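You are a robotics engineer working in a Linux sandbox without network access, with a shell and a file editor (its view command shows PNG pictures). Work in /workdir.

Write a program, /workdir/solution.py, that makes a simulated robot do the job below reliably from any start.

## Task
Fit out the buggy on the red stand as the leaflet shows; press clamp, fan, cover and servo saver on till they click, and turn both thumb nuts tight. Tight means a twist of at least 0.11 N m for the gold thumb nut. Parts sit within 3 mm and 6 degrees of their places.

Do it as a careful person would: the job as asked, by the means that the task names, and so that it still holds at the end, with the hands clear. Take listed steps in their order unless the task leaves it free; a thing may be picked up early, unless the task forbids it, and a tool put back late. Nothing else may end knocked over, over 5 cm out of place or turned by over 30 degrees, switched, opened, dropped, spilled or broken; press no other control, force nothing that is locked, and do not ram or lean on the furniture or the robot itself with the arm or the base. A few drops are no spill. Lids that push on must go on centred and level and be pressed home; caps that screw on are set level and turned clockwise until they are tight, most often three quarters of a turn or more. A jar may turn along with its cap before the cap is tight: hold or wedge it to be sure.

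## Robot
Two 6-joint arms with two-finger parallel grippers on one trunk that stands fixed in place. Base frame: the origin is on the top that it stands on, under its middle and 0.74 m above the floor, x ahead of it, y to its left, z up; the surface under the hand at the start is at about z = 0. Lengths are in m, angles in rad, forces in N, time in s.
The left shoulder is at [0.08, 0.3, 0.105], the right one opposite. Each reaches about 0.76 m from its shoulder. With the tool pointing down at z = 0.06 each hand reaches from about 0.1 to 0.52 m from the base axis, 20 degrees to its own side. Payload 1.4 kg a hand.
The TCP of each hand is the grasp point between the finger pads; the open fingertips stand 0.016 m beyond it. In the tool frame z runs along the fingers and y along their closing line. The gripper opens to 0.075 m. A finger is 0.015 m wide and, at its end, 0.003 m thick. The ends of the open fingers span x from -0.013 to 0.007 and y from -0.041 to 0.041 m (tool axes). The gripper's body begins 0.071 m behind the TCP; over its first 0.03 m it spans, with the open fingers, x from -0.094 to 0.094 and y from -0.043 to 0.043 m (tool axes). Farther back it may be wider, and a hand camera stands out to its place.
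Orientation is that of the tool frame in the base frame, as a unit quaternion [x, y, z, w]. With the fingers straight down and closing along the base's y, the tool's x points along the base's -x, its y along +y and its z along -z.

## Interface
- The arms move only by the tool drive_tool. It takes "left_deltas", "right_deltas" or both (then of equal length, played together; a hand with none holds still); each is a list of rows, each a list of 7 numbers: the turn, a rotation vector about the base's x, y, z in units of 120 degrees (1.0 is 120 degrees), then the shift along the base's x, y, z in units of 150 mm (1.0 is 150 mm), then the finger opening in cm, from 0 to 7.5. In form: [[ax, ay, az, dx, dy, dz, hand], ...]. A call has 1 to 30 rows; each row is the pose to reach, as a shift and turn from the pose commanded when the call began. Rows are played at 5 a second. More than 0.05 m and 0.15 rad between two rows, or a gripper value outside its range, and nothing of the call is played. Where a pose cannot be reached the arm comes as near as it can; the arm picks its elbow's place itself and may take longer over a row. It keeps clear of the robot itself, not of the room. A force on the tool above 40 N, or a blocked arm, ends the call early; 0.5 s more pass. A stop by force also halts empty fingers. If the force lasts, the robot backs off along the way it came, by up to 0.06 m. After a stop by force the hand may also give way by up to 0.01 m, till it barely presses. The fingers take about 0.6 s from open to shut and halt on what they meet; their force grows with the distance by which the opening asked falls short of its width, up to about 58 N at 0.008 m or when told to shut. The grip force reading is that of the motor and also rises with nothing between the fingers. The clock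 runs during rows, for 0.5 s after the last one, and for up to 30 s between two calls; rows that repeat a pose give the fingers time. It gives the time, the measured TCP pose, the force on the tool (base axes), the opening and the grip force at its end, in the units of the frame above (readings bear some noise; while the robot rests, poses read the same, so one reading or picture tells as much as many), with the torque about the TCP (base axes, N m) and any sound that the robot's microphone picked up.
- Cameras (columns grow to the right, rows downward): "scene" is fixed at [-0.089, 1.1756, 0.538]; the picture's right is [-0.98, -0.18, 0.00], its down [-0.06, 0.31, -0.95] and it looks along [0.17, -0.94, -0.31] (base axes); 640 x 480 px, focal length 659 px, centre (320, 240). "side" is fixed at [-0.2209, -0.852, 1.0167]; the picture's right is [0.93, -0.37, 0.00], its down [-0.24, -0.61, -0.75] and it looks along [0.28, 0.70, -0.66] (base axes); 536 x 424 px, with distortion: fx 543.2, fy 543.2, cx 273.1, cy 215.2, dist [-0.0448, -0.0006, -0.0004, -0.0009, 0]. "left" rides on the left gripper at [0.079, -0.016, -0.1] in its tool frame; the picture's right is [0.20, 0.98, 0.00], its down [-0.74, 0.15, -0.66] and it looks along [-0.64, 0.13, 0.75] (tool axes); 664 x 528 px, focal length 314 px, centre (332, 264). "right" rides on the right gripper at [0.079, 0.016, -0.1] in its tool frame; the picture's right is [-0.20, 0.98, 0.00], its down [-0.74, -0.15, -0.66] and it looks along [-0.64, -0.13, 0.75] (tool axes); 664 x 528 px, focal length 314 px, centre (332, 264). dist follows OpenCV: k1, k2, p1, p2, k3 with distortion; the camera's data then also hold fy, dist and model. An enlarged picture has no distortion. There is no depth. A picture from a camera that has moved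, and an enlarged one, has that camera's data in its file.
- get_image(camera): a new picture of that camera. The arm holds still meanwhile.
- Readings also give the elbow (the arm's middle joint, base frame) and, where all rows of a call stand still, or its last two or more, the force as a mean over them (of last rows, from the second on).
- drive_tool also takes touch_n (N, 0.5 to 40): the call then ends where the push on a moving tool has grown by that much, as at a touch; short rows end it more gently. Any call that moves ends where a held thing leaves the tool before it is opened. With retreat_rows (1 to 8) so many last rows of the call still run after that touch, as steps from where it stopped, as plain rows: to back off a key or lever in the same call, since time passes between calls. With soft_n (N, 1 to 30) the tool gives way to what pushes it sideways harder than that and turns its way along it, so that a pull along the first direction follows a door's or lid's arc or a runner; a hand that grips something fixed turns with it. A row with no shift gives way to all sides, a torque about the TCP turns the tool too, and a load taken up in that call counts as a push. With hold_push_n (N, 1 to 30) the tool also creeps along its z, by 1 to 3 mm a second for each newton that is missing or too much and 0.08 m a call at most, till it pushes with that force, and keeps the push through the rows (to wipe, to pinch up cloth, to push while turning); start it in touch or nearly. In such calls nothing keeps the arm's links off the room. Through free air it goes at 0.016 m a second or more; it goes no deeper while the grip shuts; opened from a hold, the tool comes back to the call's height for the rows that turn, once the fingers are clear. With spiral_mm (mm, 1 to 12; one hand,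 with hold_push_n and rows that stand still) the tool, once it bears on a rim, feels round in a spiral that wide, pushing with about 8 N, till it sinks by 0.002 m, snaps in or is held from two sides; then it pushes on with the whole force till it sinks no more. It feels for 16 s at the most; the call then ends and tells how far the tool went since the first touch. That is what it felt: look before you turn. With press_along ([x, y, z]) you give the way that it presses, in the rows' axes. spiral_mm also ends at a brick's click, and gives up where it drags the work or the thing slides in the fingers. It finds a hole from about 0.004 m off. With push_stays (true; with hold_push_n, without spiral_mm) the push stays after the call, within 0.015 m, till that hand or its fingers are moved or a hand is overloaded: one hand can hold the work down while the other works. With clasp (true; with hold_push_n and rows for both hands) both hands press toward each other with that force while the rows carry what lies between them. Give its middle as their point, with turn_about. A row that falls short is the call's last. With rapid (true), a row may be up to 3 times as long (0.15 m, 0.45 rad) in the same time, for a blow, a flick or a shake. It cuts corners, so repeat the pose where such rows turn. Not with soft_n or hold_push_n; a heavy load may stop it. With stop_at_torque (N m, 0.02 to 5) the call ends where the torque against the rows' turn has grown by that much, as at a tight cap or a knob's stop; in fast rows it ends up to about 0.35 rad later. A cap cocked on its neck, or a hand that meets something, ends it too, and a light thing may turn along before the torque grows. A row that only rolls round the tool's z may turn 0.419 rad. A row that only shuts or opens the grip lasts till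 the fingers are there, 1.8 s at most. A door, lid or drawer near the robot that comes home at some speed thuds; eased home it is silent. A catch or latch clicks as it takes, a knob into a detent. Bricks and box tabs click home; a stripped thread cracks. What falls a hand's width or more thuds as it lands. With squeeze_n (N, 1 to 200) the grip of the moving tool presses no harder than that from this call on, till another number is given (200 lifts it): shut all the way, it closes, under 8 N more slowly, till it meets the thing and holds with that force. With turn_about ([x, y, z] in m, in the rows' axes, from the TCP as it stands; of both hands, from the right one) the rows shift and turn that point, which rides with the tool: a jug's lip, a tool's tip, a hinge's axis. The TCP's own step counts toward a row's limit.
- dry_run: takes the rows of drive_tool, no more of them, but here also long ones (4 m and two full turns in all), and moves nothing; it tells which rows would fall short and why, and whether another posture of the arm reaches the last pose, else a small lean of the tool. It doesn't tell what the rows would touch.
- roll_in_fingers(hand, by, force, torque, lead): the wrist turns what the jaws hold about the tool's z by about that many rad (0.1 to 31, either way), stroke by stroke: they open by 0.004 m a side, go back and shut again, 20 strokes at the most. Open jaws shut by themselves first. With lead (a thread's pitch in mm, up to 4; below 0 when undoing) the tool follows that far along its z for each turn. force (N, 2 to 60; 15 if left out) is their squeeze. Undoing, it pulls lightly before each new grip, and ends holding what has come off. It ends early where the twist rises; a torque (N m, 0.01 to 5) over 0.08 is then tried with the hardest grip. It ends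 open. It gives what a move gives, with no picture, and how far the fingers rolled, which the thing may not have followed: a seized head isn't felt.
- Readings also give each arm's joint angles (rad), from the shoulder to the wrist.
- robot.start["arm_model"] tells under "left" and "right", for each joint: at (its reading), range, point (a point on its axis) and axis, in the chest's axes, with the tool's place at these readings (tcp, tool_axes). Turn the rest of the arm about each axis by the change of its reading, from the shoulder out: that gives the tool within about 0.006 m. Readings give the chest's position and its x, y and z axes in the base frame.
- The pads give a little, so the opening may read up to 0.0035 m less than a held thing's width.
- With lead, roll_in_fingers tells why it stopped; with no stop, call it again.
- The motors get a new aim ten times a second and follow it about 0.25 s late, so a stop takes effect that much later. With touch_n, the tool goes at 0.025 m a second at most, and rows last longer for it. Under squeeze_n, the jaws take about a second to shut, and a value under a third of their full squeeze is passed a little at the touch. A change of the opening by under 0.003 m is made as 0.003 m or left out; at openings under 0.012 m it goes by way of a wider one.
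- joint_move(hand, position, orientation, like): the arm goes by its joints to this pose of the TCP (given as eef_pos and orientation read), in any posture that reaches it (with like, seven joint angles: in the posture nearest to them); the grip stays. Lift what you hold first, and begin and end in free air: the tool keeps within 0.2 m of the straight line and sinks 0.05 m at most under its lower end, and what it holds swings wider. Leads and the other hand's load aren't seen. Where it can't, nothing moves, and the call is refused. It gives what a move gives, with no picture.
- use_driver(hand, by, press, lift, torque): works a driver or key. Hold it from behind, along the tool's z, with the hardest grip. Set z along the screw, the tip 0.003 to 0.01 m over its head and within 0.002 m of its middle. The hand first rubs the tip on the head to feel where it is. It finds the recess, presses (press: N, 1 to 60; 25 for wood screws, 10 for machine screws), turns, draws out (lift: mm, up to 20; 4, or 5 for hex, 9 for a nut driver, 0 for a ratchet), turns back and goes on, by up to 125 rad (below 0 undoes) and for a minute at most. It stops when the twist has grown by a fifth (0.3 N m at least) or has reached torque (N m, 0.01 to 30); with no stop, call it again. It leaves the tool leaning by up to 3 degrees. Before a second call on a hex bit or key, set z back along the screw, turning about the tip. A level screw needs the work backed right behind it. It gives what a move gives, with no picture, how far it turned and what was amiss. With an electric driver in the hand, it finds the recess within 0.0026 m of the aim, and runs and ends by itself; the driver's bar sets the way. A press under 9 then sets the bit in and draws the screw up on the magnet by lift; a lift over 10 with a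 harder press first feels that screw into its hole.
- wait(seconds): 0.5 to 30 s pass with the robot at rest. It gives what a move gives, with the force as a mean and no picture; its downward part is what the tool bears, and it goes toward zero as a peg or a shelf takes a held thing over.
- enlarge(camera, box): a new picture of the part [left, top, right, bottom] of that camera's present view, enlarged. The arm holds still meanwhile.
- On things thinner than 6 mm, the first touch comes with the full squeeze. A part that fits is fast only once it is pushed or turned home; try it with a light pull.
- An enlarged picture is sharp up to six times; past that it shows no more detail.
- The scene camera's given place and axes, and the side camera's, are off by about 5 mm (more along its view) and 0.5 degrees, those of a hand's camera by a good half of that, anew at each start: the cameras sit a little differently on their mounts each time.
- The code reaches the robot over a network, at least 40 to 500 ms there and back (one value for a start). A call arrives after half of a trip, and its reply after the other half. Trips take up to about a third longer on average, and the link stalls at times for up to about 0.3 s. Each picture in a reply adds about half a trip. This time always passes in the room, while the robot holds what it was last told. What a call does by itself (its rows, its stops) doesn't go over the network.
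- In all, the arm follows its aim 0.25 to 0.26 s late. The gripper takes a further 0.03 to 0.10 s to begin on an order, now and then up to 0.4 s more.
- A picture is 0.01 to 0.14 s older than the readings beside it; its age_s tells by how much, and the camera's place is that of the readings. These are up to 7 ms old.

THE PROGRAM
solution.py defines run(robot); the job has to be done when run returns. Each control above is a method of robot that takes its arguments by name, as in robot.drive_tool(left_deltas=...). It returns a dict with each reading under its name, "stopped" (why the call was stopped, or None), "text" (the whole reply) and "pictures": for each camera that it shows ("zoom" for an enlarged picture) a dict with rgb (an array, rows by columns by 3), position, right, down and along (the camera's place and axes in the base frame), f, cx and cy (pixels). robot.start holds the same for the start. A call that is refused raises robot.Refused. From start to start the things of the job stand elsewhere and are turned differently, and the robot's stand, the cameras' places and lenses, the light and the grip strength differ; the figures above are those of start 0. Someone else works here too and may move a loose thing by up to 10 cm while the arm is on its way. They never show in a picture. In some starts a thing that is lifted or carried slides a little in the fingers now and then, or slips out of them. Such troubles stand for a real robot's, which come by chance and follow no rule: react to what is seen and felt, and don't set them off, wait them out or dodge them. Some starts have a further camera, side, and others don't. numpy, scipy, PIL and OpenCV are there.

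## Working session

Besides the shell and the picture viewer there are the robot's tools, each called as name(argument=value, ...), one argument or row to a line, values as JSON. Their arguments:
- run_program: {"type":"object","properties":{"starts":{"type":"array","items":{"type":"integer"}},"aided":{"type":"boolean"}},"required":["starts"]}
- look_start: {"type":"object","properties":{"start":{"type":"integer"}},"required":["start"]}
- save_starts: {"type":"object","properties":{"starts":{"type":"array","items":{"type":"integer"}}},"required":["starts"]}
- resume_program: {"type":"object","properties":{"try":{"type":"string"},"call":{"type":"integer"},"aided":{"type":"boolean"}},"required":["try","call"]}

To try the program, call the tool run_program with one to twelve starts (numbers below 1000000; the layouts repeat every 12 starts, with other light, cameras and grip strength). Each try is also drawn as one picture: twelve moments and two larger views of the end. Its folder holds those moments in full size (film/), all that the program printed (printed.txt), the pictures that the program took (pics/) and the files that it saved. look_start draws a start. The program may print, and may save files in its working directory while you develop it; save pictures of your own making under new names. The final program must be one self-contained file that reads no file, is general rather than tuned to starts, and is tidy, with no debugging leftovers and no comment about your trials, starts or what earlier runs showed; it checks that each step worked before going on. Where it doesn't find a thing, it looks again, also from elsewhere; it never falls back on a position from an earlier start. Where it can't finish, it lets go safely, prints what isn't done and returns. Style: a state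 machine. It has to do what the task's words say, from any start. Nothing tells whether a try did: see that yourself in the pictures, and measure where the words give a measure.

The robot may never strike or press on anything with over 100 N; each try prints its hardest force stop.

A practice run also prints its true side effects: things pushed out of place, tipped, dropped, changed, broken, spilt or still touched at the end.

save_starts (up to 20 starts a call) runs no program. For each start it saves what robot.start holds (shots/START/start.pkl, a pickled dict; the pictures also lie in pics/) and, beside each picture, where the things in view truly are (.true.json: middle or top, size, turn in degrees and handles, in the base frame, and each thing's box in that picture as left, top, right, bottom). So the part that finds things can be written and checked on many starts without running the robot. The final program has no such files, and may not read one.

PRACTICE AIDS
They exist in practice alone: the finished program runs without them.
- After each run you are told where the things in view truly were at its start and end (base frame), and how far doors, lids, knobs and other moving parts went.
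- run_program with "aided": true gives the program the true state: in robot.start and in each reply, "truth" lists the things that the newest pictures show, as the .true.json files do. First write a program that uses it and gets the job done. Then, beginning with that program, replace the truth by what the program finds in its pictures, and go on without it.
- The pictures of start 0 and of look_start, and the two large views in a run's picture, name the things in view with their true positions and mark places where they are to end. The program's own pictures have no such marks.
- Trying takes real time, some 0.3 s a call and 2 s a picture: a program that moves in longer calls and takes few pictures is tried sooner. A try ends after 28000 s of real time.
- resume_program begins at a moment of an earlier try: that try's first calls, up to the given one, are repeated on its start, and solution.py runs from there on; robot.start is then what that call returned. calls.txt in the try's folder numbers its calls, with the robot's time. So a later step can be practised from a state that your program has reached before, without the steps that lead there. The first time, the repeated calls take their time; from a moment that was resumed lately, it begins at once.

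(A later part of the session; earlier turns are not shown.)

```bash
cd /workdir && cat src/s6_arm.py && cat dev/r.py src/devlog.py src/devtruth.py
```

```text
from s5_planning import *  # DEV

# ----------------------------------------------------------------------------------------------------------------------
# An arm: its true kinematics, learnt from pictures of the buggy, its motion and its camera
# ----------------------------------------------------------------------------------------------------------------------
OPEN = 0.075
LINK_WEIGHTS = ((1, 12.2, (0, 0, 0.132)), (2, 8.3, (-0.054, 0, 0.122)), (3, 4.5, (0, 0, 0.055)), (4, 3.4, (0, 0, 0)),
                (5, 5.4, (0.005, 0, 0.07)))
JOINT_LAG = np.array([0.004, 0.014, 0.007, 0.007, 0.010, 0.005])
JOINT_STIFFNESS = np.array([80, 80, 80, 10, 10, 10])
JOINT_LEVERS = np.array([0.35, 0.35, 0.3, 0.25, 0.18, 0.06])
JOINT_PLAY = np.array([0.002, 0.002, 0.002, 0.003, 0.003, 0.004])
ERROR_SPREAD = np.r_[0.025, 0.025, 0.01, 0.006, 0.008, 0.02,        # the arm's foot: shift and turn
                     0.001, 0.012, 0.012, 0.06, 0.06, 0.06,         # the joints' zeros
                     0.001, 0.002, 0.003, 0.008, 0.008, 0.005,      # the joints' give, rad per N m
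                     0.0015, 0.0015, 0.0015, 0.005, 0.005, 0.001]   # the hand on the wrist: shift and turn


class Trouble(Exception):
    """A step did not go as it should."""


class Stopped(Trouble):
    """The robot has ended a move early."""


class Link:
    """The connection to the robot, with its latest readings."""

    def __init__(self, robot):
        self.robot, self.state, self.clicks = robot, robot.start, 0

    def call(self, name, **arguments):
        try:
            reply = getattr(self.robot, name)(**arguments)
        except self.robot.Refused as refusal:
            raise Trouble(f'{name} was refused: {refusal}') from None
        self.clicks += any(sound in str(reply.get('heard')) for sound in ('click', 'snap'))
        if 'left_eef_pos' in reply:
            self.state = reply
        return reply


def camera_of(picture):
    return pose(squared_up(np.array([picture[k] for k in ('right', 'down', 'along')]).T), picture['position'])


def gravity_torques(frames):
    moment, weight, torques = 0, 0, []
    for k, mass, centre in reversed(LINK_WEIGHTS):
        moment, weight = moment + mass * apply(frames[k], centre), weight + mass
        lever, axis = moment - weight * frames[k][..., :3, 3], frames[k][..., :3, JOINT_AXES[k]]
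        torques.append(lever[..., 0] * axis[..., 1] - lever[..., 1] * axis[..., 0])
    return np.stack([0 * torques[0]] + torques[::-1], -1)


class Sight:
    """Pictures taken from one posture, and where the camera then stood."""

    def __init__(self, arm, views, q):
        self.arm, self.views, self.q, self.gap = arm, views, q, arm.gap
        self.camera = arm.tool(q) @ arm.mount
        self.located = False

    @property
    def tool(self):
        return self.camera @ inv(self.arm.mount)

    @property
    def hand(self):
        return hand_shape(round(self.gap / MM)), inv(self.arm.mount)

    def seen(self, things):
        """(shape, pose) pairs as the camera has them, and the hand."""
        return [(shape, inv(self.camera) @ where) for shape, where in things] + [self.hand]


class Arm:
    def __init__(self, link, hand):
        self.link, self.hand = link, hand
        self.origin, self.errors = np.eye(4), np.zeros(len(ERROR_SPREAD))
        self.covariance, self.fixes = np.diag(ERROR_SPREAD ** 2), []
        self.mount = camera_mount(hand)
        self.stated_mount = inv(forward(hand, self.q)) @ camera_of(link.state['pictures'][hand])
        self.commanded, self.grip, self.load, self.held = self.q, OPEN, None, None
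        self.sag, self.push, self.failures = np.zeros(6), np.zeros(6), []

    def reading(self, name):
        return np.array(self.link.state[f'{self.hand}_{name}'], float)

    @property
    def q(self):
        """The joint readings, refined by the finer reading of the tool's place."""
        a, s = self.reading('joint angles'), -SIDE[self.hand]
        q = np.array([s * a[0], a[1], a[3], a[4], s * (a[5] - np.pi / 2), s * a[6]])
        slopes = jacobian(self.hand, q)[:3]
        miss = self.reading('eef_pos') - forward(self.hand, q)[:3, 3]
        return q + slopes.T @ np.linalg.solve(slopes @ slopes.T + 0.02 * np.eye(3), miss)

    @property
    def gap(self):
        return float(self.reading('opening'))

    @property
    def base(self):
        return self.origin @ nudge(self.errors[:6])

    # Kinematics

    def bend(self, q, errors):
        """How far the true joint angles lie from their readings."""
        return errors[6:12] + errors[12:18] * gravity_torques(link_frames(self.hand, q + errors[6:12]))

    def frames(self, q, errors=None):
        errors = self.errors if errors is None else errors
        base = self.origin @ nudge(errors[:6])
        frames = [base @ frame for frame in link_frames(self.hand, q + self.bend(q, errors))]
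        return frames[:-1] + [frames[-1] @ nudge(errors[18:])]

    def tool(self, q=None):
        return self.frames(self.q if q is None else q)[-1]

    def solve(self, tools):
        """The joint readings at which the tool truly has these poses, and their distance from the limits."""
        true, margin = inverse(self.hand, inv(self.base) @ tools @ inv(nudge(self.errors[18:])))
        q = true - self.errors[6:12]
        for _ in range(2):
            q = true - self.bend(q, self.errors)
        return q, np.minimum(margin, np.minimum(q - LOWER, UPPER - q).min(-1))

    def misses(self, q, buggy, errors):
        """By what step the buggy, seen at these poses in the camera, lies off the world's origin."""
        return step_of(self.frames(q, errors)[-1] @ self.mount @ buggy)

    def slopes(self, q, buggy):
        here = self.misses(q, buggy, self.errors)
        steps = np.eye(len(self.errors)) * 1e-5
        return here, np.stack([(self.misses(q, buggy, self.errors + step) - here) / 1e-5 for step in steps], -1)

    @staticmethod
    def scatter(slopes):
        """The covariance that the play in the joints leaves."""
        play = slopes[..., 6:12] * JOINT_PLAY
        return play @ np.swapaxes(play, -1, -2) + np.diag(np.square([0.0003] * 3 + [0.001] * 3))

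    def doubt(self, sight):
        """The covariance of the world's pose in a sight."""
        slopes = self.slopes(sight.q, inv(sight.camera))[1]
        return slopes @ self.covariance @ slopes.T + self.scatter(slopes)

    def learn(self, q, fit):
        """Adds one sighting of the buggy and fits the arm's errors to all of them."""
        self.fixes.append((q, fit.where, fit.information))
        postures, seen, information = map(np.array, zip(*self.fixes))
        for _ in range(3):
            miss, slopes = self.slopes(postures, seen)
            weight = np.linalg.solve(np.eye(6) + information @ self.scatter(slopes), information)
            if len(self.fixes) > 4:
                weight /= 1 + np.einsum('ni,nij,nj->n', miss, weight, miss)[:, None, None] / 40
            weighted = np.swapaxes(slopes, 1, 2) @ weight
            self.covariance = np.linalg.inv((weighted @ slopes).sum(0) + np.diag(ERROR_SPREAD ** -2.0))
            self.errors -= self.covariance @ (np.einsum('nij,nj->i', weighted, miss) + self.errors / ERROR_SPREAD ** 2)

    # Motion

    def rows(self, commands, grip=None, **options):
        """Plays joint commands, one to a row."""
        self.grip = self.grip if grip is None else grip
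        commands = np.clip(commands, LOWER, UPPER)
        for first in range(0, len(commands), 30):
            start, tools = forward(self.hand, self.commanded), forward(self.hand, commands[first:first + 30])
            turns = turn_of(tools[:, :3, :3] @ start[:3, :3].T) / (120 * DEG)
            shifts = (tools[:, :3, 3] - start[:3, 3]) / 0.15
            rows = np.c_[turns, shifts, np.full(len(tools), np.clip(self.grip, 0, OPEN) * 100)]
            reply = self.link.call('drive_tool', **{f'{self.hand}_deltas': rows.tolist()}, **options)
            self.commanded = commands[first + len(tools) - 1]
            if reply['stopped'] or 'out of reach' in reply['text']:
                self.relax()
                raise Stopped(f'the {self.hand} arm stopped: {reply["stopped"] or "a pose was out of reach"}')

    def relax(self):
        """Commands the posture that the arm is in, which takes all force off it."""
        self.commanded, self.push = self.q, np.zeros(6)
        tool = forward(self.hand, self.commanded)
        self.link.call('joint_move', hand=self.hand, position=tool[:3, 3].tolist(),
                       orientation=Rotation.from_matrix(tool[:3, :3]).as_quat().tolist(),
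                       like=self.reading('joint angles').tolist())

    def play(self, commands, grip=None, **options):
        """Plays commands with as many rows between them as a row's limits ask for."""
        rows = [self.commanded]
        for q in np.clip(commands, LOWER, UPPER):
            for count in itertools.count(1):
                way = np.linspace(rows[-1], q, count + 1)
                tools = forward(self.hand, way)
                distance, angle = apart(tools[:-1], tools[1:])
                if distance.max() < 0.045 and angle.max() < 0.14:
                    break
            rows += list(way[1:])
        self.rows(rows[1:], grip, **options)

    def follow(self, way, grip=None, push=0, **options):
        """Moves through postures, leading each joint by as much as its friction makes it trail."""
        lead, commands = np.clip(self.commanded - self.q - self.offset(self.q) - self.push, -JOINT_LAG, JOINT_LAG), []
        for a, b in zip([self.q, *way], way):
            lead = np.clip(lead + 4 * (b - a), -JOINT_LAG, JOINT_LAG)
            commands.append(b + 0.9 * lead + self.offset(b))
        pushes, self.push = np.linspace(self.push, push + np.zeros(6), len(way) + 1)[1:], push + np.zeros(6)
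        self.play(commands + pushes, grip, **options)

    def glide(self, tools, step=0.012, grip=None, force=None, point=None):
        """Moves the tool on straight lines through some poses, by `step` a row, and builds up a force at a point."""
        way = []
        for a, b in zip([self.tool(), *tools], tools):
            distance, angle = apart(a, b)
            way += list(between(a, b, np.linspace(0, 1, int(max(distance, 0.15 * angle) / step) + 2)[1:]))
        way = self.solve(np.array(way))[0]
        self.follow(way, grip, 0 if force is None else self.bearing(way[-1], force, point))

    def settle(self, tool, tolerance, tries=3):
        """Works the joints through their friction till the tool has a pose; its height may be twice as far off."""
        goal = self.solve(tool)[0]
        for _ in range(tries):
            q, here = self.q, self.tool()
            if norm((here - tool)[:3, 3] * (1, 1, 0.5)) < tolerance and apart(here, tool)[1] < 15 * tolerance:
                return
            sign, off = np.sign(goal - q), np.abs(goal - q) * JOINT_LEVERS > 0.0003
            first = np.where(off, q + self.offset(q) + 0.6 * sign * JOINT_LAG, self.commanded)
            last = np.where(off, goal + self.offset(q) + 0.85 * sign * JOINT_LAG, self.commanded)
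            self.play(np.linspace(first, last, 3))
            moved = (self.q - q) * sign > 0.001
            self.sag = self.sag + off * np.where(moved, 0.4 * (goal - self.q), 0.0015 * sign)

    def bearing(self, q, force, point=None):
        """How far the joints' commands have to lie beyond a posture for the tool to bear on a point with a force."""
        lever = np.zeros(3) if point is None else point - self.tool(q)[:3, 3]
        return np.r_[force, np.cross(lever, force)] @ jacobian(self.hand, q + self.errors[6:12]) / JOINT_STIFFNESS

    def offset(self, q):
        """What is added to a command to bear the load, and for the sag that has been found in this posture."""
        return self.sag + (self.bearing(q, Z * self.load.kind.weight) if self.load else 0)

    def set_grip(self, gap, squeeze=200):
        self.rows([self.commanded] * 2, gap, squeeze_n=squeeze)

    # Pictures

    def picture(self, box=None):
        if box is None:
            return self.link.call('get_image', camera=self.hand)['pictures'][self.hand]
        return self.link.call('enlarge', camera=self.hand, box=[float(v) for v in box])['pictures']['zoom']

    def look(self, boxes=(None,)):
        pictures = [self.picture(box) for box in boxes]
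        q = inverse(self.hand, camera_of(pictures[0]) @ inv(self.stated_mount))[0]
        return Sight(self, [View(picture) for picture in pictures], q)


LENS = np.array([332, 264, 313.8])


def box_round(points, least=2.0, most=5.0):
    """The box of a hand camera's picture that shows points given in the camera's frame, enlarged within bounds."""
    pixels = points[:, :2] / np.maximum(points[:, 2:], 0.02) * LENS[2] + LENS[:2]
    low, high = pixels.min(0), pixels.max(0)
    half = LENS[:2] / np.clip((2 * LENS[:2] / (high - low + 1)).min(), least, most)
    middle = np.clip((low + high) / 2, half, 2 * LENS[:2] - half)
    return [*(middle - half), *(middle + half)]


def cameras_facing(target, distances, elevations, azimuths, pixel=(332, 115)):
    """Camera poses, in every spin, that show the target at a given pixel."""
    distance, elevation, azimuth, spin = [
        a.ravel() for a in np.meshgrid(distances, elevations, azimuths, np.arange(24) * 15 * DEG)]
    ray = unit(np.r_[pixel - LENS[:2], LENS[2]])
    to_axis = turn(unit(np.cross(ray, Z)) * np.arccos(ray[2]))
    aim = rot(2, azimuth) @ rot(1, -np.pi / 2 - elevation)
    return pose(aim @ rot(2, spin) @ to_axis, target - distance[:, None] * aim[:, :, 2])
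"""experiment runner: logging link, checkpoints, aided survey"""
import zlib,sys,os,pickle,time,copyreg,glob,traceback
sys.path[:0]=['/workdir/src','/workdir/dev']
import devlog
from s10_finder import *
from devtruth import *
from f1 import BB
from x import true_parts
np.set_printoptions(precision=4,suppress=True,linewidth=170)
def kind_named(n): return next(k for k in KIT if k.name==n)
copyreg.pickle(Kind,lambda k:(kind_named,(k.name,)))
def rebuild(c,d):
    o=c.__new__(c);o.__dict__.update(d);return o
copyreg.pickle(Table,lambda t:(rebuild,(Table,{k:v for k,v in vars(t).items() if k!='clutter'})))
def unzipped(d):
    d=dict(d);d['colours']=np.frombuffer(zlib.decompress(d['colours']),np.int32).reshape(d['size'][::-1]);return rebuild(Record,d)
copyreg.pickle(Record,lambda r:(unzipped,({**vars(r),'colours':zlib.compress(r.colours.tobytes(),1)},)))
copyreg.pickle(type(BUGGY),lambda x:(the_buggy,()))
def the_buggy(): return BUGGY
def start_no(): return int(os.getcwd().split('start')[-1])
def nolink(): return None
class LogLink(Link):
    limit=1500
    def __init__(s,robot,n=0):
        super().__init__(robot);s.start=start_no();s.log=[None]*n;s.seen={};s.truth=None;s.chassis=BB(start_no());s.take(robot.start)
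        devlog.LINK=s;devlog.F=open('out.txt','w');devlog.T0=time.time()
    def __reduce__(s): return nolink,()
    def take(s,r):
        if r.get('truth'):
            s.truth=r['truth']
            for t in s.truth:
                if kind_of(t): s.seen[t['name'],tuple(t['centre']) if 'gold' in t['name'] else 0]=t
                if t['name']=='buggy chassis': s.chassis=flat(*t['centre'][:2],0,(t['yaw']+90)*DEG)@flat(0,-.009)
    def call(s,name,**k):
        if time.time()-devlog.T0>s.limit: raise TimeoutError('dev limit')
        t=time.time();r=super().call(name,**k);s.take(r)
        s.log.append(dict(n=len(s.log)+1,name=name,args=k,r={a:b for a,b in r.items() if a!='pictures'},dt=time.time()-t))
        if r.get('heard') or r.get('stopped'): note('   HEARD',r.get('heard'),r.get('stopped'))
        if 'out of reach' in r['text']: note('   REACH',r['text'].split('as far as the arm can')[1].split('\n')[0])
        return r
    def save(s): pickle.dump(s.log,open('log.pkl','wb'))
def checkpoint(L,state,tag=''):
    L.call('wait',seconds=.5);pickle.dump(state,open(f'ck{len(L.log)}.pkl','wb'));note('CHECKPOINT',tag)
def restore(robot,path):
    n=int(path.split('ck')[-1]);L=LogLink(robot,n);b=pickle.load(open(glob.glob('/workdir/runs/'+path.replace('/','*/')+'.pkl')[0],'rb'))
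    for a in getattr(b,'bench',b).arms.values(): a.link=L
    return L,b
def opts(b,p,where,seated=False): return [Options(b.planned_space(a,p),p.kind,where,seated) for a in b.arms.values()]
def lean(h): return round(np.degrees(np.arccos(min(1,-h.tool[2,2]))))
from s11_job import *
class Aided(Job):
    stop=None;marks=('choose','seat')
    def entering(s,state):
        n=state.__name__
        s.troubles-=n=='recover'
        if n=='give_up' or s.troubles<0 or n=='search' and s.rounds>6 or s.stop and s.stop(s,n): checkpoint(devlog.LINK,(s.__dict__,n),f'{n} {s.step}');return None
        if n in s.marks and not getattr(s,'resumed',0): checkpoint(devlog.LINK,(s.__dict__,n),f'{n} {s.step}')
        s.resumed=0;return state
def mend(job):
    """attributes that older checkpoints lack"""
    for k,v in dict(rakings=0,wanted=[MOTOR],stuck=None,pushed=None,trouble=None).items(): job.__dict__.setdefault(k,v)
    for a in job.bench.arms.values(): a.__dict__.setdefault('failures',[])
    t=job.bench.table
    if not hasattr(t,'beyond'): t.beyond=np.zeros_like(t.bare);t.trim();t.lean_back()
def go_on(robot,path=None,stop=None,cls=Aided,step=None,limit=1500,troubles=6,profile=False):
    """runs the job from a checkpoint ('013/ck45') or from the start"""
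    if path:
        n=int(path.split('ck')[-1]);L=LogLink(robot,n);D=pickle.load(open(glob.glob('/workdir/runs/'+path.replace('/','*/')+'.pkl')[0],'rb'))
        if isinstance(D,Bench): job=cls.__new__(cls);job.bench=D;job.step=job.setbacks=0;name='choose'
        else: job=cls.__new__(cls);job.__dict__.update(D[0] if isinstance(D[0],dict) else D[0].__dict__);name=D[1]
        for a in job.bench.arms.values(): a.link=L
        job.resumed=1;mend(job)
        if step is not None: job.step=step
    else: L=LogLink(robot);job=cls(L);name='locate'
    cls.stop=staticmethod(stop) if stop else None;L.limit=limit;job.troubles=troubles;cv2.setNumThreads(1)
    if profile:
        import cProfile;pr=cProfile.Profile();pr.enable()
    try: job.run(getattr(job,name))
    except Exception: traceback.print_exc(file=devlog.F)
    finally:
        L.save();note('END cpu',time.process_time(),'step',job.step)
        if profile: pr.dump_stats('prof.bin')
    return job
"""development log: note() goes to out.txt in the run's folder, show() saves a fit"""
import numpy as np, time, sys
F=None;LINK=None;T0=time.time();PICS=True
def fmt(v):
    if isinstance(v,np.ndarray) and v.ndim==0: v=v.item()
    if isinstance(v,np.ndarray): return '['+' '.join(fmt(x) for x in v)+']'
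    if isinstance(v,(float,np.floating)): return f'{v:.2f}'.rstrip('0').rstrip('.') if abs(v)<3 else f'{v:.1f}'
    return str(v)
def count(): return len(LINK.log) if LINK else 0
def note(*a):
    if F: print(count(),f'{time.time()-T0:.0f}s',*map(fmt,a),file=F,flush=True)
def show(fit,tag=''):
    if F and F is not sys.stdout and PICS and fit.matches:
        import cv2
        from t2 import drawfit,bright
        v=fit.matches[-1][0].view
        cv2.imwrite(f'fit{count():04d}{tag.replace(" ","_")}.jpg',drawfit(bright(v.rgb),fit,v),[1,80])
"""truth from aided runs, for the development log only"""
from s7_grasps import *
import devlog
KEY={'silver':MOTOR,'clamp':CLAMP,'orange':CONTROLLER,'fan':FAN,'purple':RECEIVER,'clear':COVER,'banded':SERVO,'saver':SAVER,'pack':PACK,'strap':STRAP,'gold':NUT}
MID={MOTOR:(4.6,0,18),CLAMP:(0,0,17),CONTROLLER:(0,0,11.5),FAN:(0,0,5.5),RECEIVER:(0,0,8),COVER:(0,0,9.5),SERVO:(0,0,21),SAVER:(0,8.5,6),PACK:(0,0,12),STRAP:(0,0,7),NUT:(0,0,6)}
def kind_of(t): return next((v for n,v in KEY.items() if n in t['name']),None) if 'size' in t else None
def versus(part,where):
    """believed middle minus true middle, in the chassis' frame"""
    L=devlog.LINK
    if not L or not getattr(L,'truth',None): return
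    m=apply(where,np.array(MID[part.kind])*MM);O=inv(L.chassis)
    c=[(apply(O,t['centre']),t) for t in L.truth if kind_of(t) is part.kind]
    if c:
        p,t=min(c,key=lambda x:norm(x[0]-m));yaw=t['yaw']+(0 if part.kind is MOTOR else 90)-yaw_of(L.chassis)/DEG
        note('   truth',part.kind.name,'at',p*1000,'yaw',wrap(yaw,360.),'tilt',t.get('tilt'),'| error',(m-p)*1000,wrap(yaw_of(where)/DEG-yaw,360/part.kind.turns))
def nut_truth(arc):
    L=devlog.LINK
    if not L or not getattr(L,'truth',None): return ''
    c=[(apply(inv(L.chassis),t['centre']),t) for t in L.truth if kind_of(t) is NUT]
    if not c: return ''
    p,t=min(c,key=lambda x:norm(x[0]-arc[0][:3,3]));return f"truth {(p*1000).round()} yaw {t['yaw']} tilt {t.get('tilt')}"
def judge(part,score,fit):
    """a candidate against all the truth seen so far"""
    L=devlog.LINK
    if not L or not getattr(L,'seen',None): return note('   cand',part.kind.name,score,fit.score,fit.points)
    from x import true_parts
    T=[w for k,w in true_parts(list(L.seen.values()),L.start) if k is part.kind];s='FALSE'
    for w in T:
        d=apply(part.where,part.kind.shape.middle)-apply(w,part.kind.shape.middle);a=min(apart(part.where@v,w)[1] for v in part.kind.alike)/DEG
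        if norm(d)<.02: s=('TRUE' if a<12 or part.kind is NUT else 'TURNED')+' '+devlog.fmt(d[:2]*1000)+' %.0f'%a
    note('   cand',part.kind.name.replace(' ','_'),score,fit.score,fit.points,s)
```

```bash
cd /workdir && cat src/s3_models.py
```

```text
from s2_shapes import *  # DEV

# ----------------------------------------------------------------------------------------------------------------------
# The buggy on its stand, in the buggy's frame: the origin lies on the table midway between the axles, y points to the
# nose and z up
# ----------------------------------------------------------------------------------------------------------------------
DECK = 43.0


def buggy_shape():
    deck = [
        *tray('black', -36, 0, 48.2, 136.2, (DECK, 50), 2), *tray('black', 32, -17, 35.2, 35.2, (DECK, 47.5), 2),
        *tray('black', 32, 31, 37.2, 25.2, (DECK, 47.5), 2), *tray('black', 32, 76, 41.2, 21.2, (DECK, 51.6), 2),
        block('blue', (6.2, 53.6), (-85.8, -50.2), (DECK, 44.5)), block('blue', (-0.9, 0.7), (-79.7, -56.3), (DECK, 53.5)),
        block('black', (63.5, 65.8), (-43.5, 87.6), (DECK, 48)), block('black', (-65.9, -63.5), 175.2, (DECK, 48)),
    ]
    for s in (-1, 1):
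        deck += [
            disc('blue', 2, 8.2, DECK, 66.5, (-36, 80 * s), 16), disc('white', 2, 5, 66.5, 78, (-36, 80 * s), 16),
            block('blue', (16.3, 43.8), (-68 + 18.6 * s, -68 + 21.8 * s), (DECK, 59.4)),
            block('blue', (55.6, 58.2), (-68 + 8.4 * s, -68 + 20.6 * s), (DECK, 69.4)),
            block('blue', (32 + 22.8 * s, 32 + 27.7 * s), (70.3, 81.7), (DECK, 67.6)),
        ]
    body = [
        prism('plate', [(a * x, b * y) for x, y in ((65.8, 89.7), (40, 98)) for a in (-1, 1) for b in (-1, 1)], 2, 40, DECK),
        *mirrored([prism('plate', [(a * x, y) for x, y in ((40, 98), (32.2, 118), (20, 149.6)) for a in (-1, 1)], 2, 40, DECK)], 1),
        block('stand', 139.6, 175, (32, 40)), *mirrored([block('stand', (66, 71), 90, (40, 48.1))]),
        block('black', 41, (113.8, 149), (DECK, 70.2)), block('black', 43.4, (-113.4, -147), (DECK, 76)),
        block('black', 24.8, (-113.4, -95), (DECK, 78.7)), block('black', 71, (147, 167.4), (40.5, 50.5)),
        disc('white', 0, 55.3, 66, 70.3, (-101, 62.5)),
    ]
    side = [disc('black', 0, 70.4, 74.4, 99, (y, 62)) for y in (-130, 130)] + [disc('black', 2, 6, DECK, 61.6, (22, 104), 12)]
    side += [prism('blue', [(0, z), (16.7, z), (37.9, 106.2), (35.3, 111.6), (0, 101.1)], 1, y, y + 3)
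             for y, z in ((131.7, 70.2), (-125.4, 76))]
    side += mirrored([prism('black', [(20, 113.2), (20, 146.8), (64.5, 140), (64.5, 120)], 2, DECK, 47.5),
                      block('black', (64.5, 74), (123.8, 136.2), (DECK, 72.5))], 1)
    rods = [rod('any', (36, y, 106), (55, y, 50), 17) for y in (141, -134)] + [rod('any', (22, 104, 55), (72, 118, 55), 3)]
    rods += [rod('any', (20, y, z), (72, y, z), 4) for y in (130, -130) for z in (58, 70)]
    rods = mirrored(rods) + [rod('any', (13, -101, 63), (66, -101, 63), 4), rod('any', (-22, 104, 55), (22, 104, 55), 4)]
    foot = [block('any', 112, 140, (0, 6)), disc('any', 2, 54, 6, 32, sides=16)]
    return Shape(deck + body + mirrored(side), rods + foot)


BUGGY = buggy_shape()


# ----------------------------------------------------------------------------------------------------------------------
# The kit. A part's frame has the buggy's axes once the part is seated, and its origin in the underside.
# ----------------------------------------------------------------------------------------------------------------------
class Kind:
    """A sort of part.

    seats: where its origin belongs. base: the kind that it sits on. turns: how often it looks the same in a full turn.
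    grips: for each way to pinch it, the heading of the closing line, the width and the spots where the fingertips may end.
    pinches: more such ways, which serve only to move it about on the table.
    entry: how far above its seat it comes level with anything that may stop it.
    rim: how far above its seat it rests where it has missed its tray, stud or cradle.
    corner: the corner of its underside, where it goes into a tray; negative where it goes over one.
    button: where it is pressed till it clicks. rests: how it may lie on the table. weight: in N.
    drop: how far above its seat it is let go, where the fingers have no room further down.
    """

    def __init__(self, name, shape, seats, grips, rim, entry=None, turns=1, corner=None, button=None, base=None,
                 rests=(np.eye(4),), weight=0.2, drop=0, pinches=()):
        self.name, self.shape, self.turns, self.base, self.weight = name, shape, turns, base, weight
        self.seats, self.rests = [pose(p=np.array(seat) * MM) for seat in seats], np.array(rests)
        self.grips, self.pinches = [[(heading * DEG, width * MM, np.array(places) * MM) for heading, width, places in ways]
                                    for ways in (grips, pinches)]
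        self.rim, self.entry, self.drop = rim * MM, (entry or rim) * MM, drop * MM
        self.button, self.corner = [None if v is None else np.array(v) * MM for v in (button, corner)]
        self.alike = flat(0, 0, 0, np.arange(turns) * 2 * np.pi / turns)


def spots(xs, ys, zs):
    return list(itertools.product(xs, ys, zs))


def motor_kind():
    axis = (0, 18)
    solids = [disc('silver', 0, 36, -23.4, 25, axis), disc('black', 0, 33.7, -26.4, -23.4, axis),
              disc('silver', 0, 11.5, 25, 28.5, axis, 16), disc('gold', 0, 12, 31.2, 36.8, axis, 16)]
    shape = Shape(solids, [disc('any', 0, 3, 28.5, 31.2, axis, 8)])
    return Kind('motor', shape, [(29, -68, 44.5)], [(90, 36, spots((0, -10, 10, -19, 20), [0], [13]))], 9, 23,
                weight=1.6, drop=2.5)


def clamp_kind():
    angles = np.linspace(0, np.pi / 2, 6)
    half = [prism('red', [(r * np.cos(a), 3 + r * np.sin(a)) for r in (18.4, 21.9) for a in pair], 0, -12.9, 12.9)
            for pair in zip(angles, angles[1:])] + [block('red', 25.8, (18.4, 21.9), (0, 3))]
    fins = [block('red', 25.8, (y - 0.8, y + 0.8), (4 + np.sqrt(18.4 ** 2 - y ** 2), 33.7)) for y in range(-15, 16, 5)]
    grips = [(0, 25.8, spots([0], [0], [25])), (90, 43.8, spots((0, -5, 5), [0], (3.5, 6.5)))]
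    rests = [np.eye(4)] + [pose(rot(1, -s * np.pi / 2), (0.017 * s, 0, 0.0129)) for s in (1, -1)]
    return Kind('clamp', Shape(mirrored(half, 1) + fins), [(30, -68, 59.5)], grips, 3, 21, 2, button=(0, 0, 33.7),
                rests=rests)


def controller_kind():
    grooves = [block('groove', 29, (k * 3.66 - 1.21, k * 3.66 + 1.21), (19, 19.7)) for k in range(-3, 4)]
    solids = [rounded('black', 34, 34, (0, 11.8), 0.6), block('orange', 34, 34, (11.8, 19.65)), *grooves,
              *tray('orange', 0, 0, 29, 29, (19.65, 22.85), 1.8)]
    grips = [(0, 34, spots([0], (0, -11, 11), (9, 5))), (90, 34, spots((0, -11, 11), [0], (9, 5)))]
    return Kind('speed controller', Shape(solids), [(32, -17, DECK)], grips, 4, turns=2, corner=(17, 17), weight=0.5)


def fan_kind():
    shape = Shape([rounded('black', 28, 28, (0, 11.1), 1), disc('white', 2, 9.2, 10.8, 11.15, sides=20)])
    grips = [(0, 28, spots([0], (0, -9, 9), [5]))]
    return Kind('fan', shape, [(32, -17, DECK + 19.7)], grips, 3.2, turns=4, corner=(14, 14), button=(0, 0, 11),
                base='speed controller')


def receiver_kind():
    shape = Shape([rounded('purple', 36, 24, (0, 16), 0.9), block('white', (-16.1, 5), 20.2, (15.5, 16.1)),
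                   block('black', (7.5, 15.5), 19, (15.5, 16.1))])
    grips = [(0, 36, spots([0], (0, -7, 7), (7, 5))), (90, 24, spots((0, -12, 12), [0], (7, 5)))]
    return Kind('receiver', shape, [(32, 31, DECK)], grips, 4, corner=(18, 12))


def cover_kind():
    grips = [(0, 45.6, spots([0], (0, -11, 11), [7])), (90, 33.6, spots((0, -16, 16), [0], [7]))]
    shape = Shape([rounded('clear', 45.4, 33.4, (0, 19), 1.2)])
    return Kind('cover', shape, [(32, 31, DECK)], grips, 7.5, 16, 2, (-21, -15), (0, 0, 19))


def servo_kind():
    solids = [rounded('black', 39.9, 19.8, (0, 34.1), 1.1), block('band', 40, 19.9, (9.5, 21.2)),
              block('black', 54, 17.8, (26.5, 28.1)), block('white', (0, 18.2), 16.3, (34, 34.2)),
              disc('black', 2, 13.2, 34.1, 37.8, (-10.1, 0), 20), disc('gold', 2, 5.7, 37.8, 41, (-10.1, 0), 16)]
    grips = [(90, 20, spots((0, -11, 11), [0], (18, 12)))]
    return Kind('servo', Shape(solids), [(32, 76, DECK)], grips, 8.6, 25, corner=(20, 10), weight=0.5,
                pinches=[(90, 20, spots((-18, 18), [0], (18, 27))), (0, 54, spots([0], (0, -6, 6), [23]))])


def saver_kind():
    arm = prism('white', [(-5.2, 0), (5.2, 0), (3.1, 23.9), (-3.1, 23.9)], 2, 7.9, 11)
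    shape = Shape([disc('white', 2, 15, 0, 11, sides=24), arm], [disc('any', 2, 5, 11, 17, (0, 20.5), 10)])
    grips = [(heading, 15, spots([0], [0], (3, 5))) for heading in (0, -20, 20)]
    pinches = [(heading, 15, spots([0], [0], [4])) for heading in (-38, 38)] + [(0, 7.5, spots([0], [17], [5]))]
    pinches += [(90, 31.4, spots([0], [8.2], [4]))]
    return Kind('servo saver', shape, [(22, 76, DECK + 38)], grips, 3.5, button=(0, 0, 11), base='servo', pinches=pinches)


def pack_kind():
    section = [(s * (11.7 + 12 * np.cos(a)), 12 + 12 * np.sin(a)) for a in np.linspace(-1, 1, 9) * np.pi / 2 for s in (1, -1)]
    shape = Shape([prism('black', section, 1, -66.3, 66.3), block('label', 31, (-47.3, 36.3), (23.5, 24.1)),
                   block('white', 24.9, (-1.5, 33.8), (23.5, 24.15))])
    grips = [(0, 47, spots([0], (0, -12, 12, -24, 24), [9]))]
    return Kind('pack', shape, [(-36, 0, DECK)], grips, 7, corner=(23.5, 67.5), weight=3,
                pinches=[(0, 47, spots([0], (-36, 36, -47, 47, -58, 58), [9]))])


def strap_kind():
    shape = Shape([block('blue', 20, 178, (0, 2.4)), block('blue', 11.4, 43.3, (2.4, 13.1))],
                  [block('blue', 2.5, 126, (2.4, 4))] + [disc('any', 2, 8, 0, 2.45, (0, y), 12) for y in (-80, 80)])
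    return Kind('strap', shape, [(-36, 0, 67)], [(0, 11.5, spots([0], (0, -13, 13), (5, 7.5)))], 11, turns=2)


def nut_kind():
    rough = [disc('any', 2, 6, 11.6, 12.05, sides=12), disc('any', 2, 12, 0, 1.8, sides=12)]
    shape = Shape([disc('gold', 2, 20, 1.8, 12, sides=24)], rough)
    return Kind('thumb nut', shape, [(-36, -80, 70), (-36, 80, 70)], [(0, 20, spots([0], [0], (4, 6)))], 8, turns=24, drop=4.5)


MOTOR, CLAMP, CONTROLLER, FAN, RECEIVER, COVER, SERVO, SAVER, PACK, STRAP, NUT = KIT = (
    motor_kind(), clamp_kind(), controller_kind(), fan_kind(), receiver_kind(), cover_kind(), servo_kind(), saver_kind(),
    pack_kind(), strap_kind(), nut_kind())

# ----------------------------------------------------------------------------------------------------------------------
# The robot's own shape
# ----------------------------------------------------------------------------------------------------------------------
MAST = Shape([], [disc('any', 2, 104, 0, 40), disc('any', 2, 76, 40, 75), rod('any', (0, 0, 50), (-172, 0, 555), 44)])
ARM_FOOT = Shape([], [block('any', 74, 202, (0, 4)), disc('any', 2, 76, 0, 130)])
KEEP_OUT = [(Shape([], [block('any', 96, 222, (0, 59)), ball('any', 136, (0, 0, 98))]), flat(*arm_base(hand)[:2]))
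            for hand in HANDS]
KEEP_OUT.append((Shape([], [disc('any', 2, 120, 0, 48), disc('any', 2, 92, 48, 83), rod('any', (0, 0, 50), (-172, 0, 555), 60)]),
                 np.eye(4)))
FINGERTIP = 0.016
FINGER_SECTIONS = ((16, -5, 6, 0, 3.1), (-10.6, -29.9, 6.3, 1.3, 7.7), (-53.4, -64.8, 6.8, 3.3, 25.2), (-60, -90, 6.9, 3.6, 25.2))


def finger_solids(gap):
    """One finger in the tool's frame; each section gives z, the span in x and the span outward from the closing plane."""
    rings = [[(x, gap / 2 + y, z) for x in (back, front) for y in (inner, outer)]
             for z, back, front, inner, outer in FINGER_SECTIONS]
    return [('hand', np.array(a + b)) for a, b in zip(rings, rings[1:])]


@functools.lru_cache(maxsize=40)
def hand_shape(gap):
    """The gripper as its camera sees it, with the fingers `gap` mm apart."""
    body = [block('any', (-94, 9), gap + 50, (-71, -60.1)), block('any', (-94, 9), 90, (-95, -71))]
    return Shape(mirrored(finger_solids(gap), 1), body)


def beads(start, end, radius):
    """Spheres (x, y, z, radius) along a line, from mm to m."""
    count = int(norm(np.subtract(end, start)) / radius) + 2
    return np.c_[np.linspace(start, end, count), np.full(count, radius)] * MM


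def finger_points():
    finger = Shape(finger_solids(0) + [block('hand', (-94, 9), (0, 25), (-71, -60))])
    fine, coarse = finger.surface(3 * MM)[0], finger.surface(9 * MM)[0]
    points = np.vstack([fine[fine[:, 2] > -0.004], coarse[coarse[:, 2] <= -0.004], finger.corners])
    return points[np.unique(np.rint(points / (2 * MM)), axis=0, return_index=True)[1]]


FINGER_POINTS = finger_points()
FINGER_EDGES = np.vstack([np.linspace(*np.split(corners, 2), 3).reshape(-1, 3) for _, corners in finger_solids(0)]) * MM
LINK_SPHERES = (
    (1, beads((0, 0, 40), (0, 0, 264), 38)),
    (2, np.vstack([beads((0, 0, 0), (-55, 0, 30), 46), beads((-60, 0, 60), (-60, 0, 245), 37)])),
    (3, np.vstack([beads((0, 0, 0), (0, 0, 74), 42), beads((-40, 0, 74), (-62, 0, 74), 42)])),
    (5, beads((0, 0, 20), (0, 0, 62), 32)),
)


@functools.cache
def palm_spheres(hand):
    rows = [beads((-82, y, -84), (-3, y, -84), 15) for y in (-32, -11, 11, 32)]
    y = -16 * SIDE[hand]
    return np.vstack(rows + [beads((-15, y, -124), (66, y, -116), 11), beads((82, y, -106), (86, y, -108), 19)])
```

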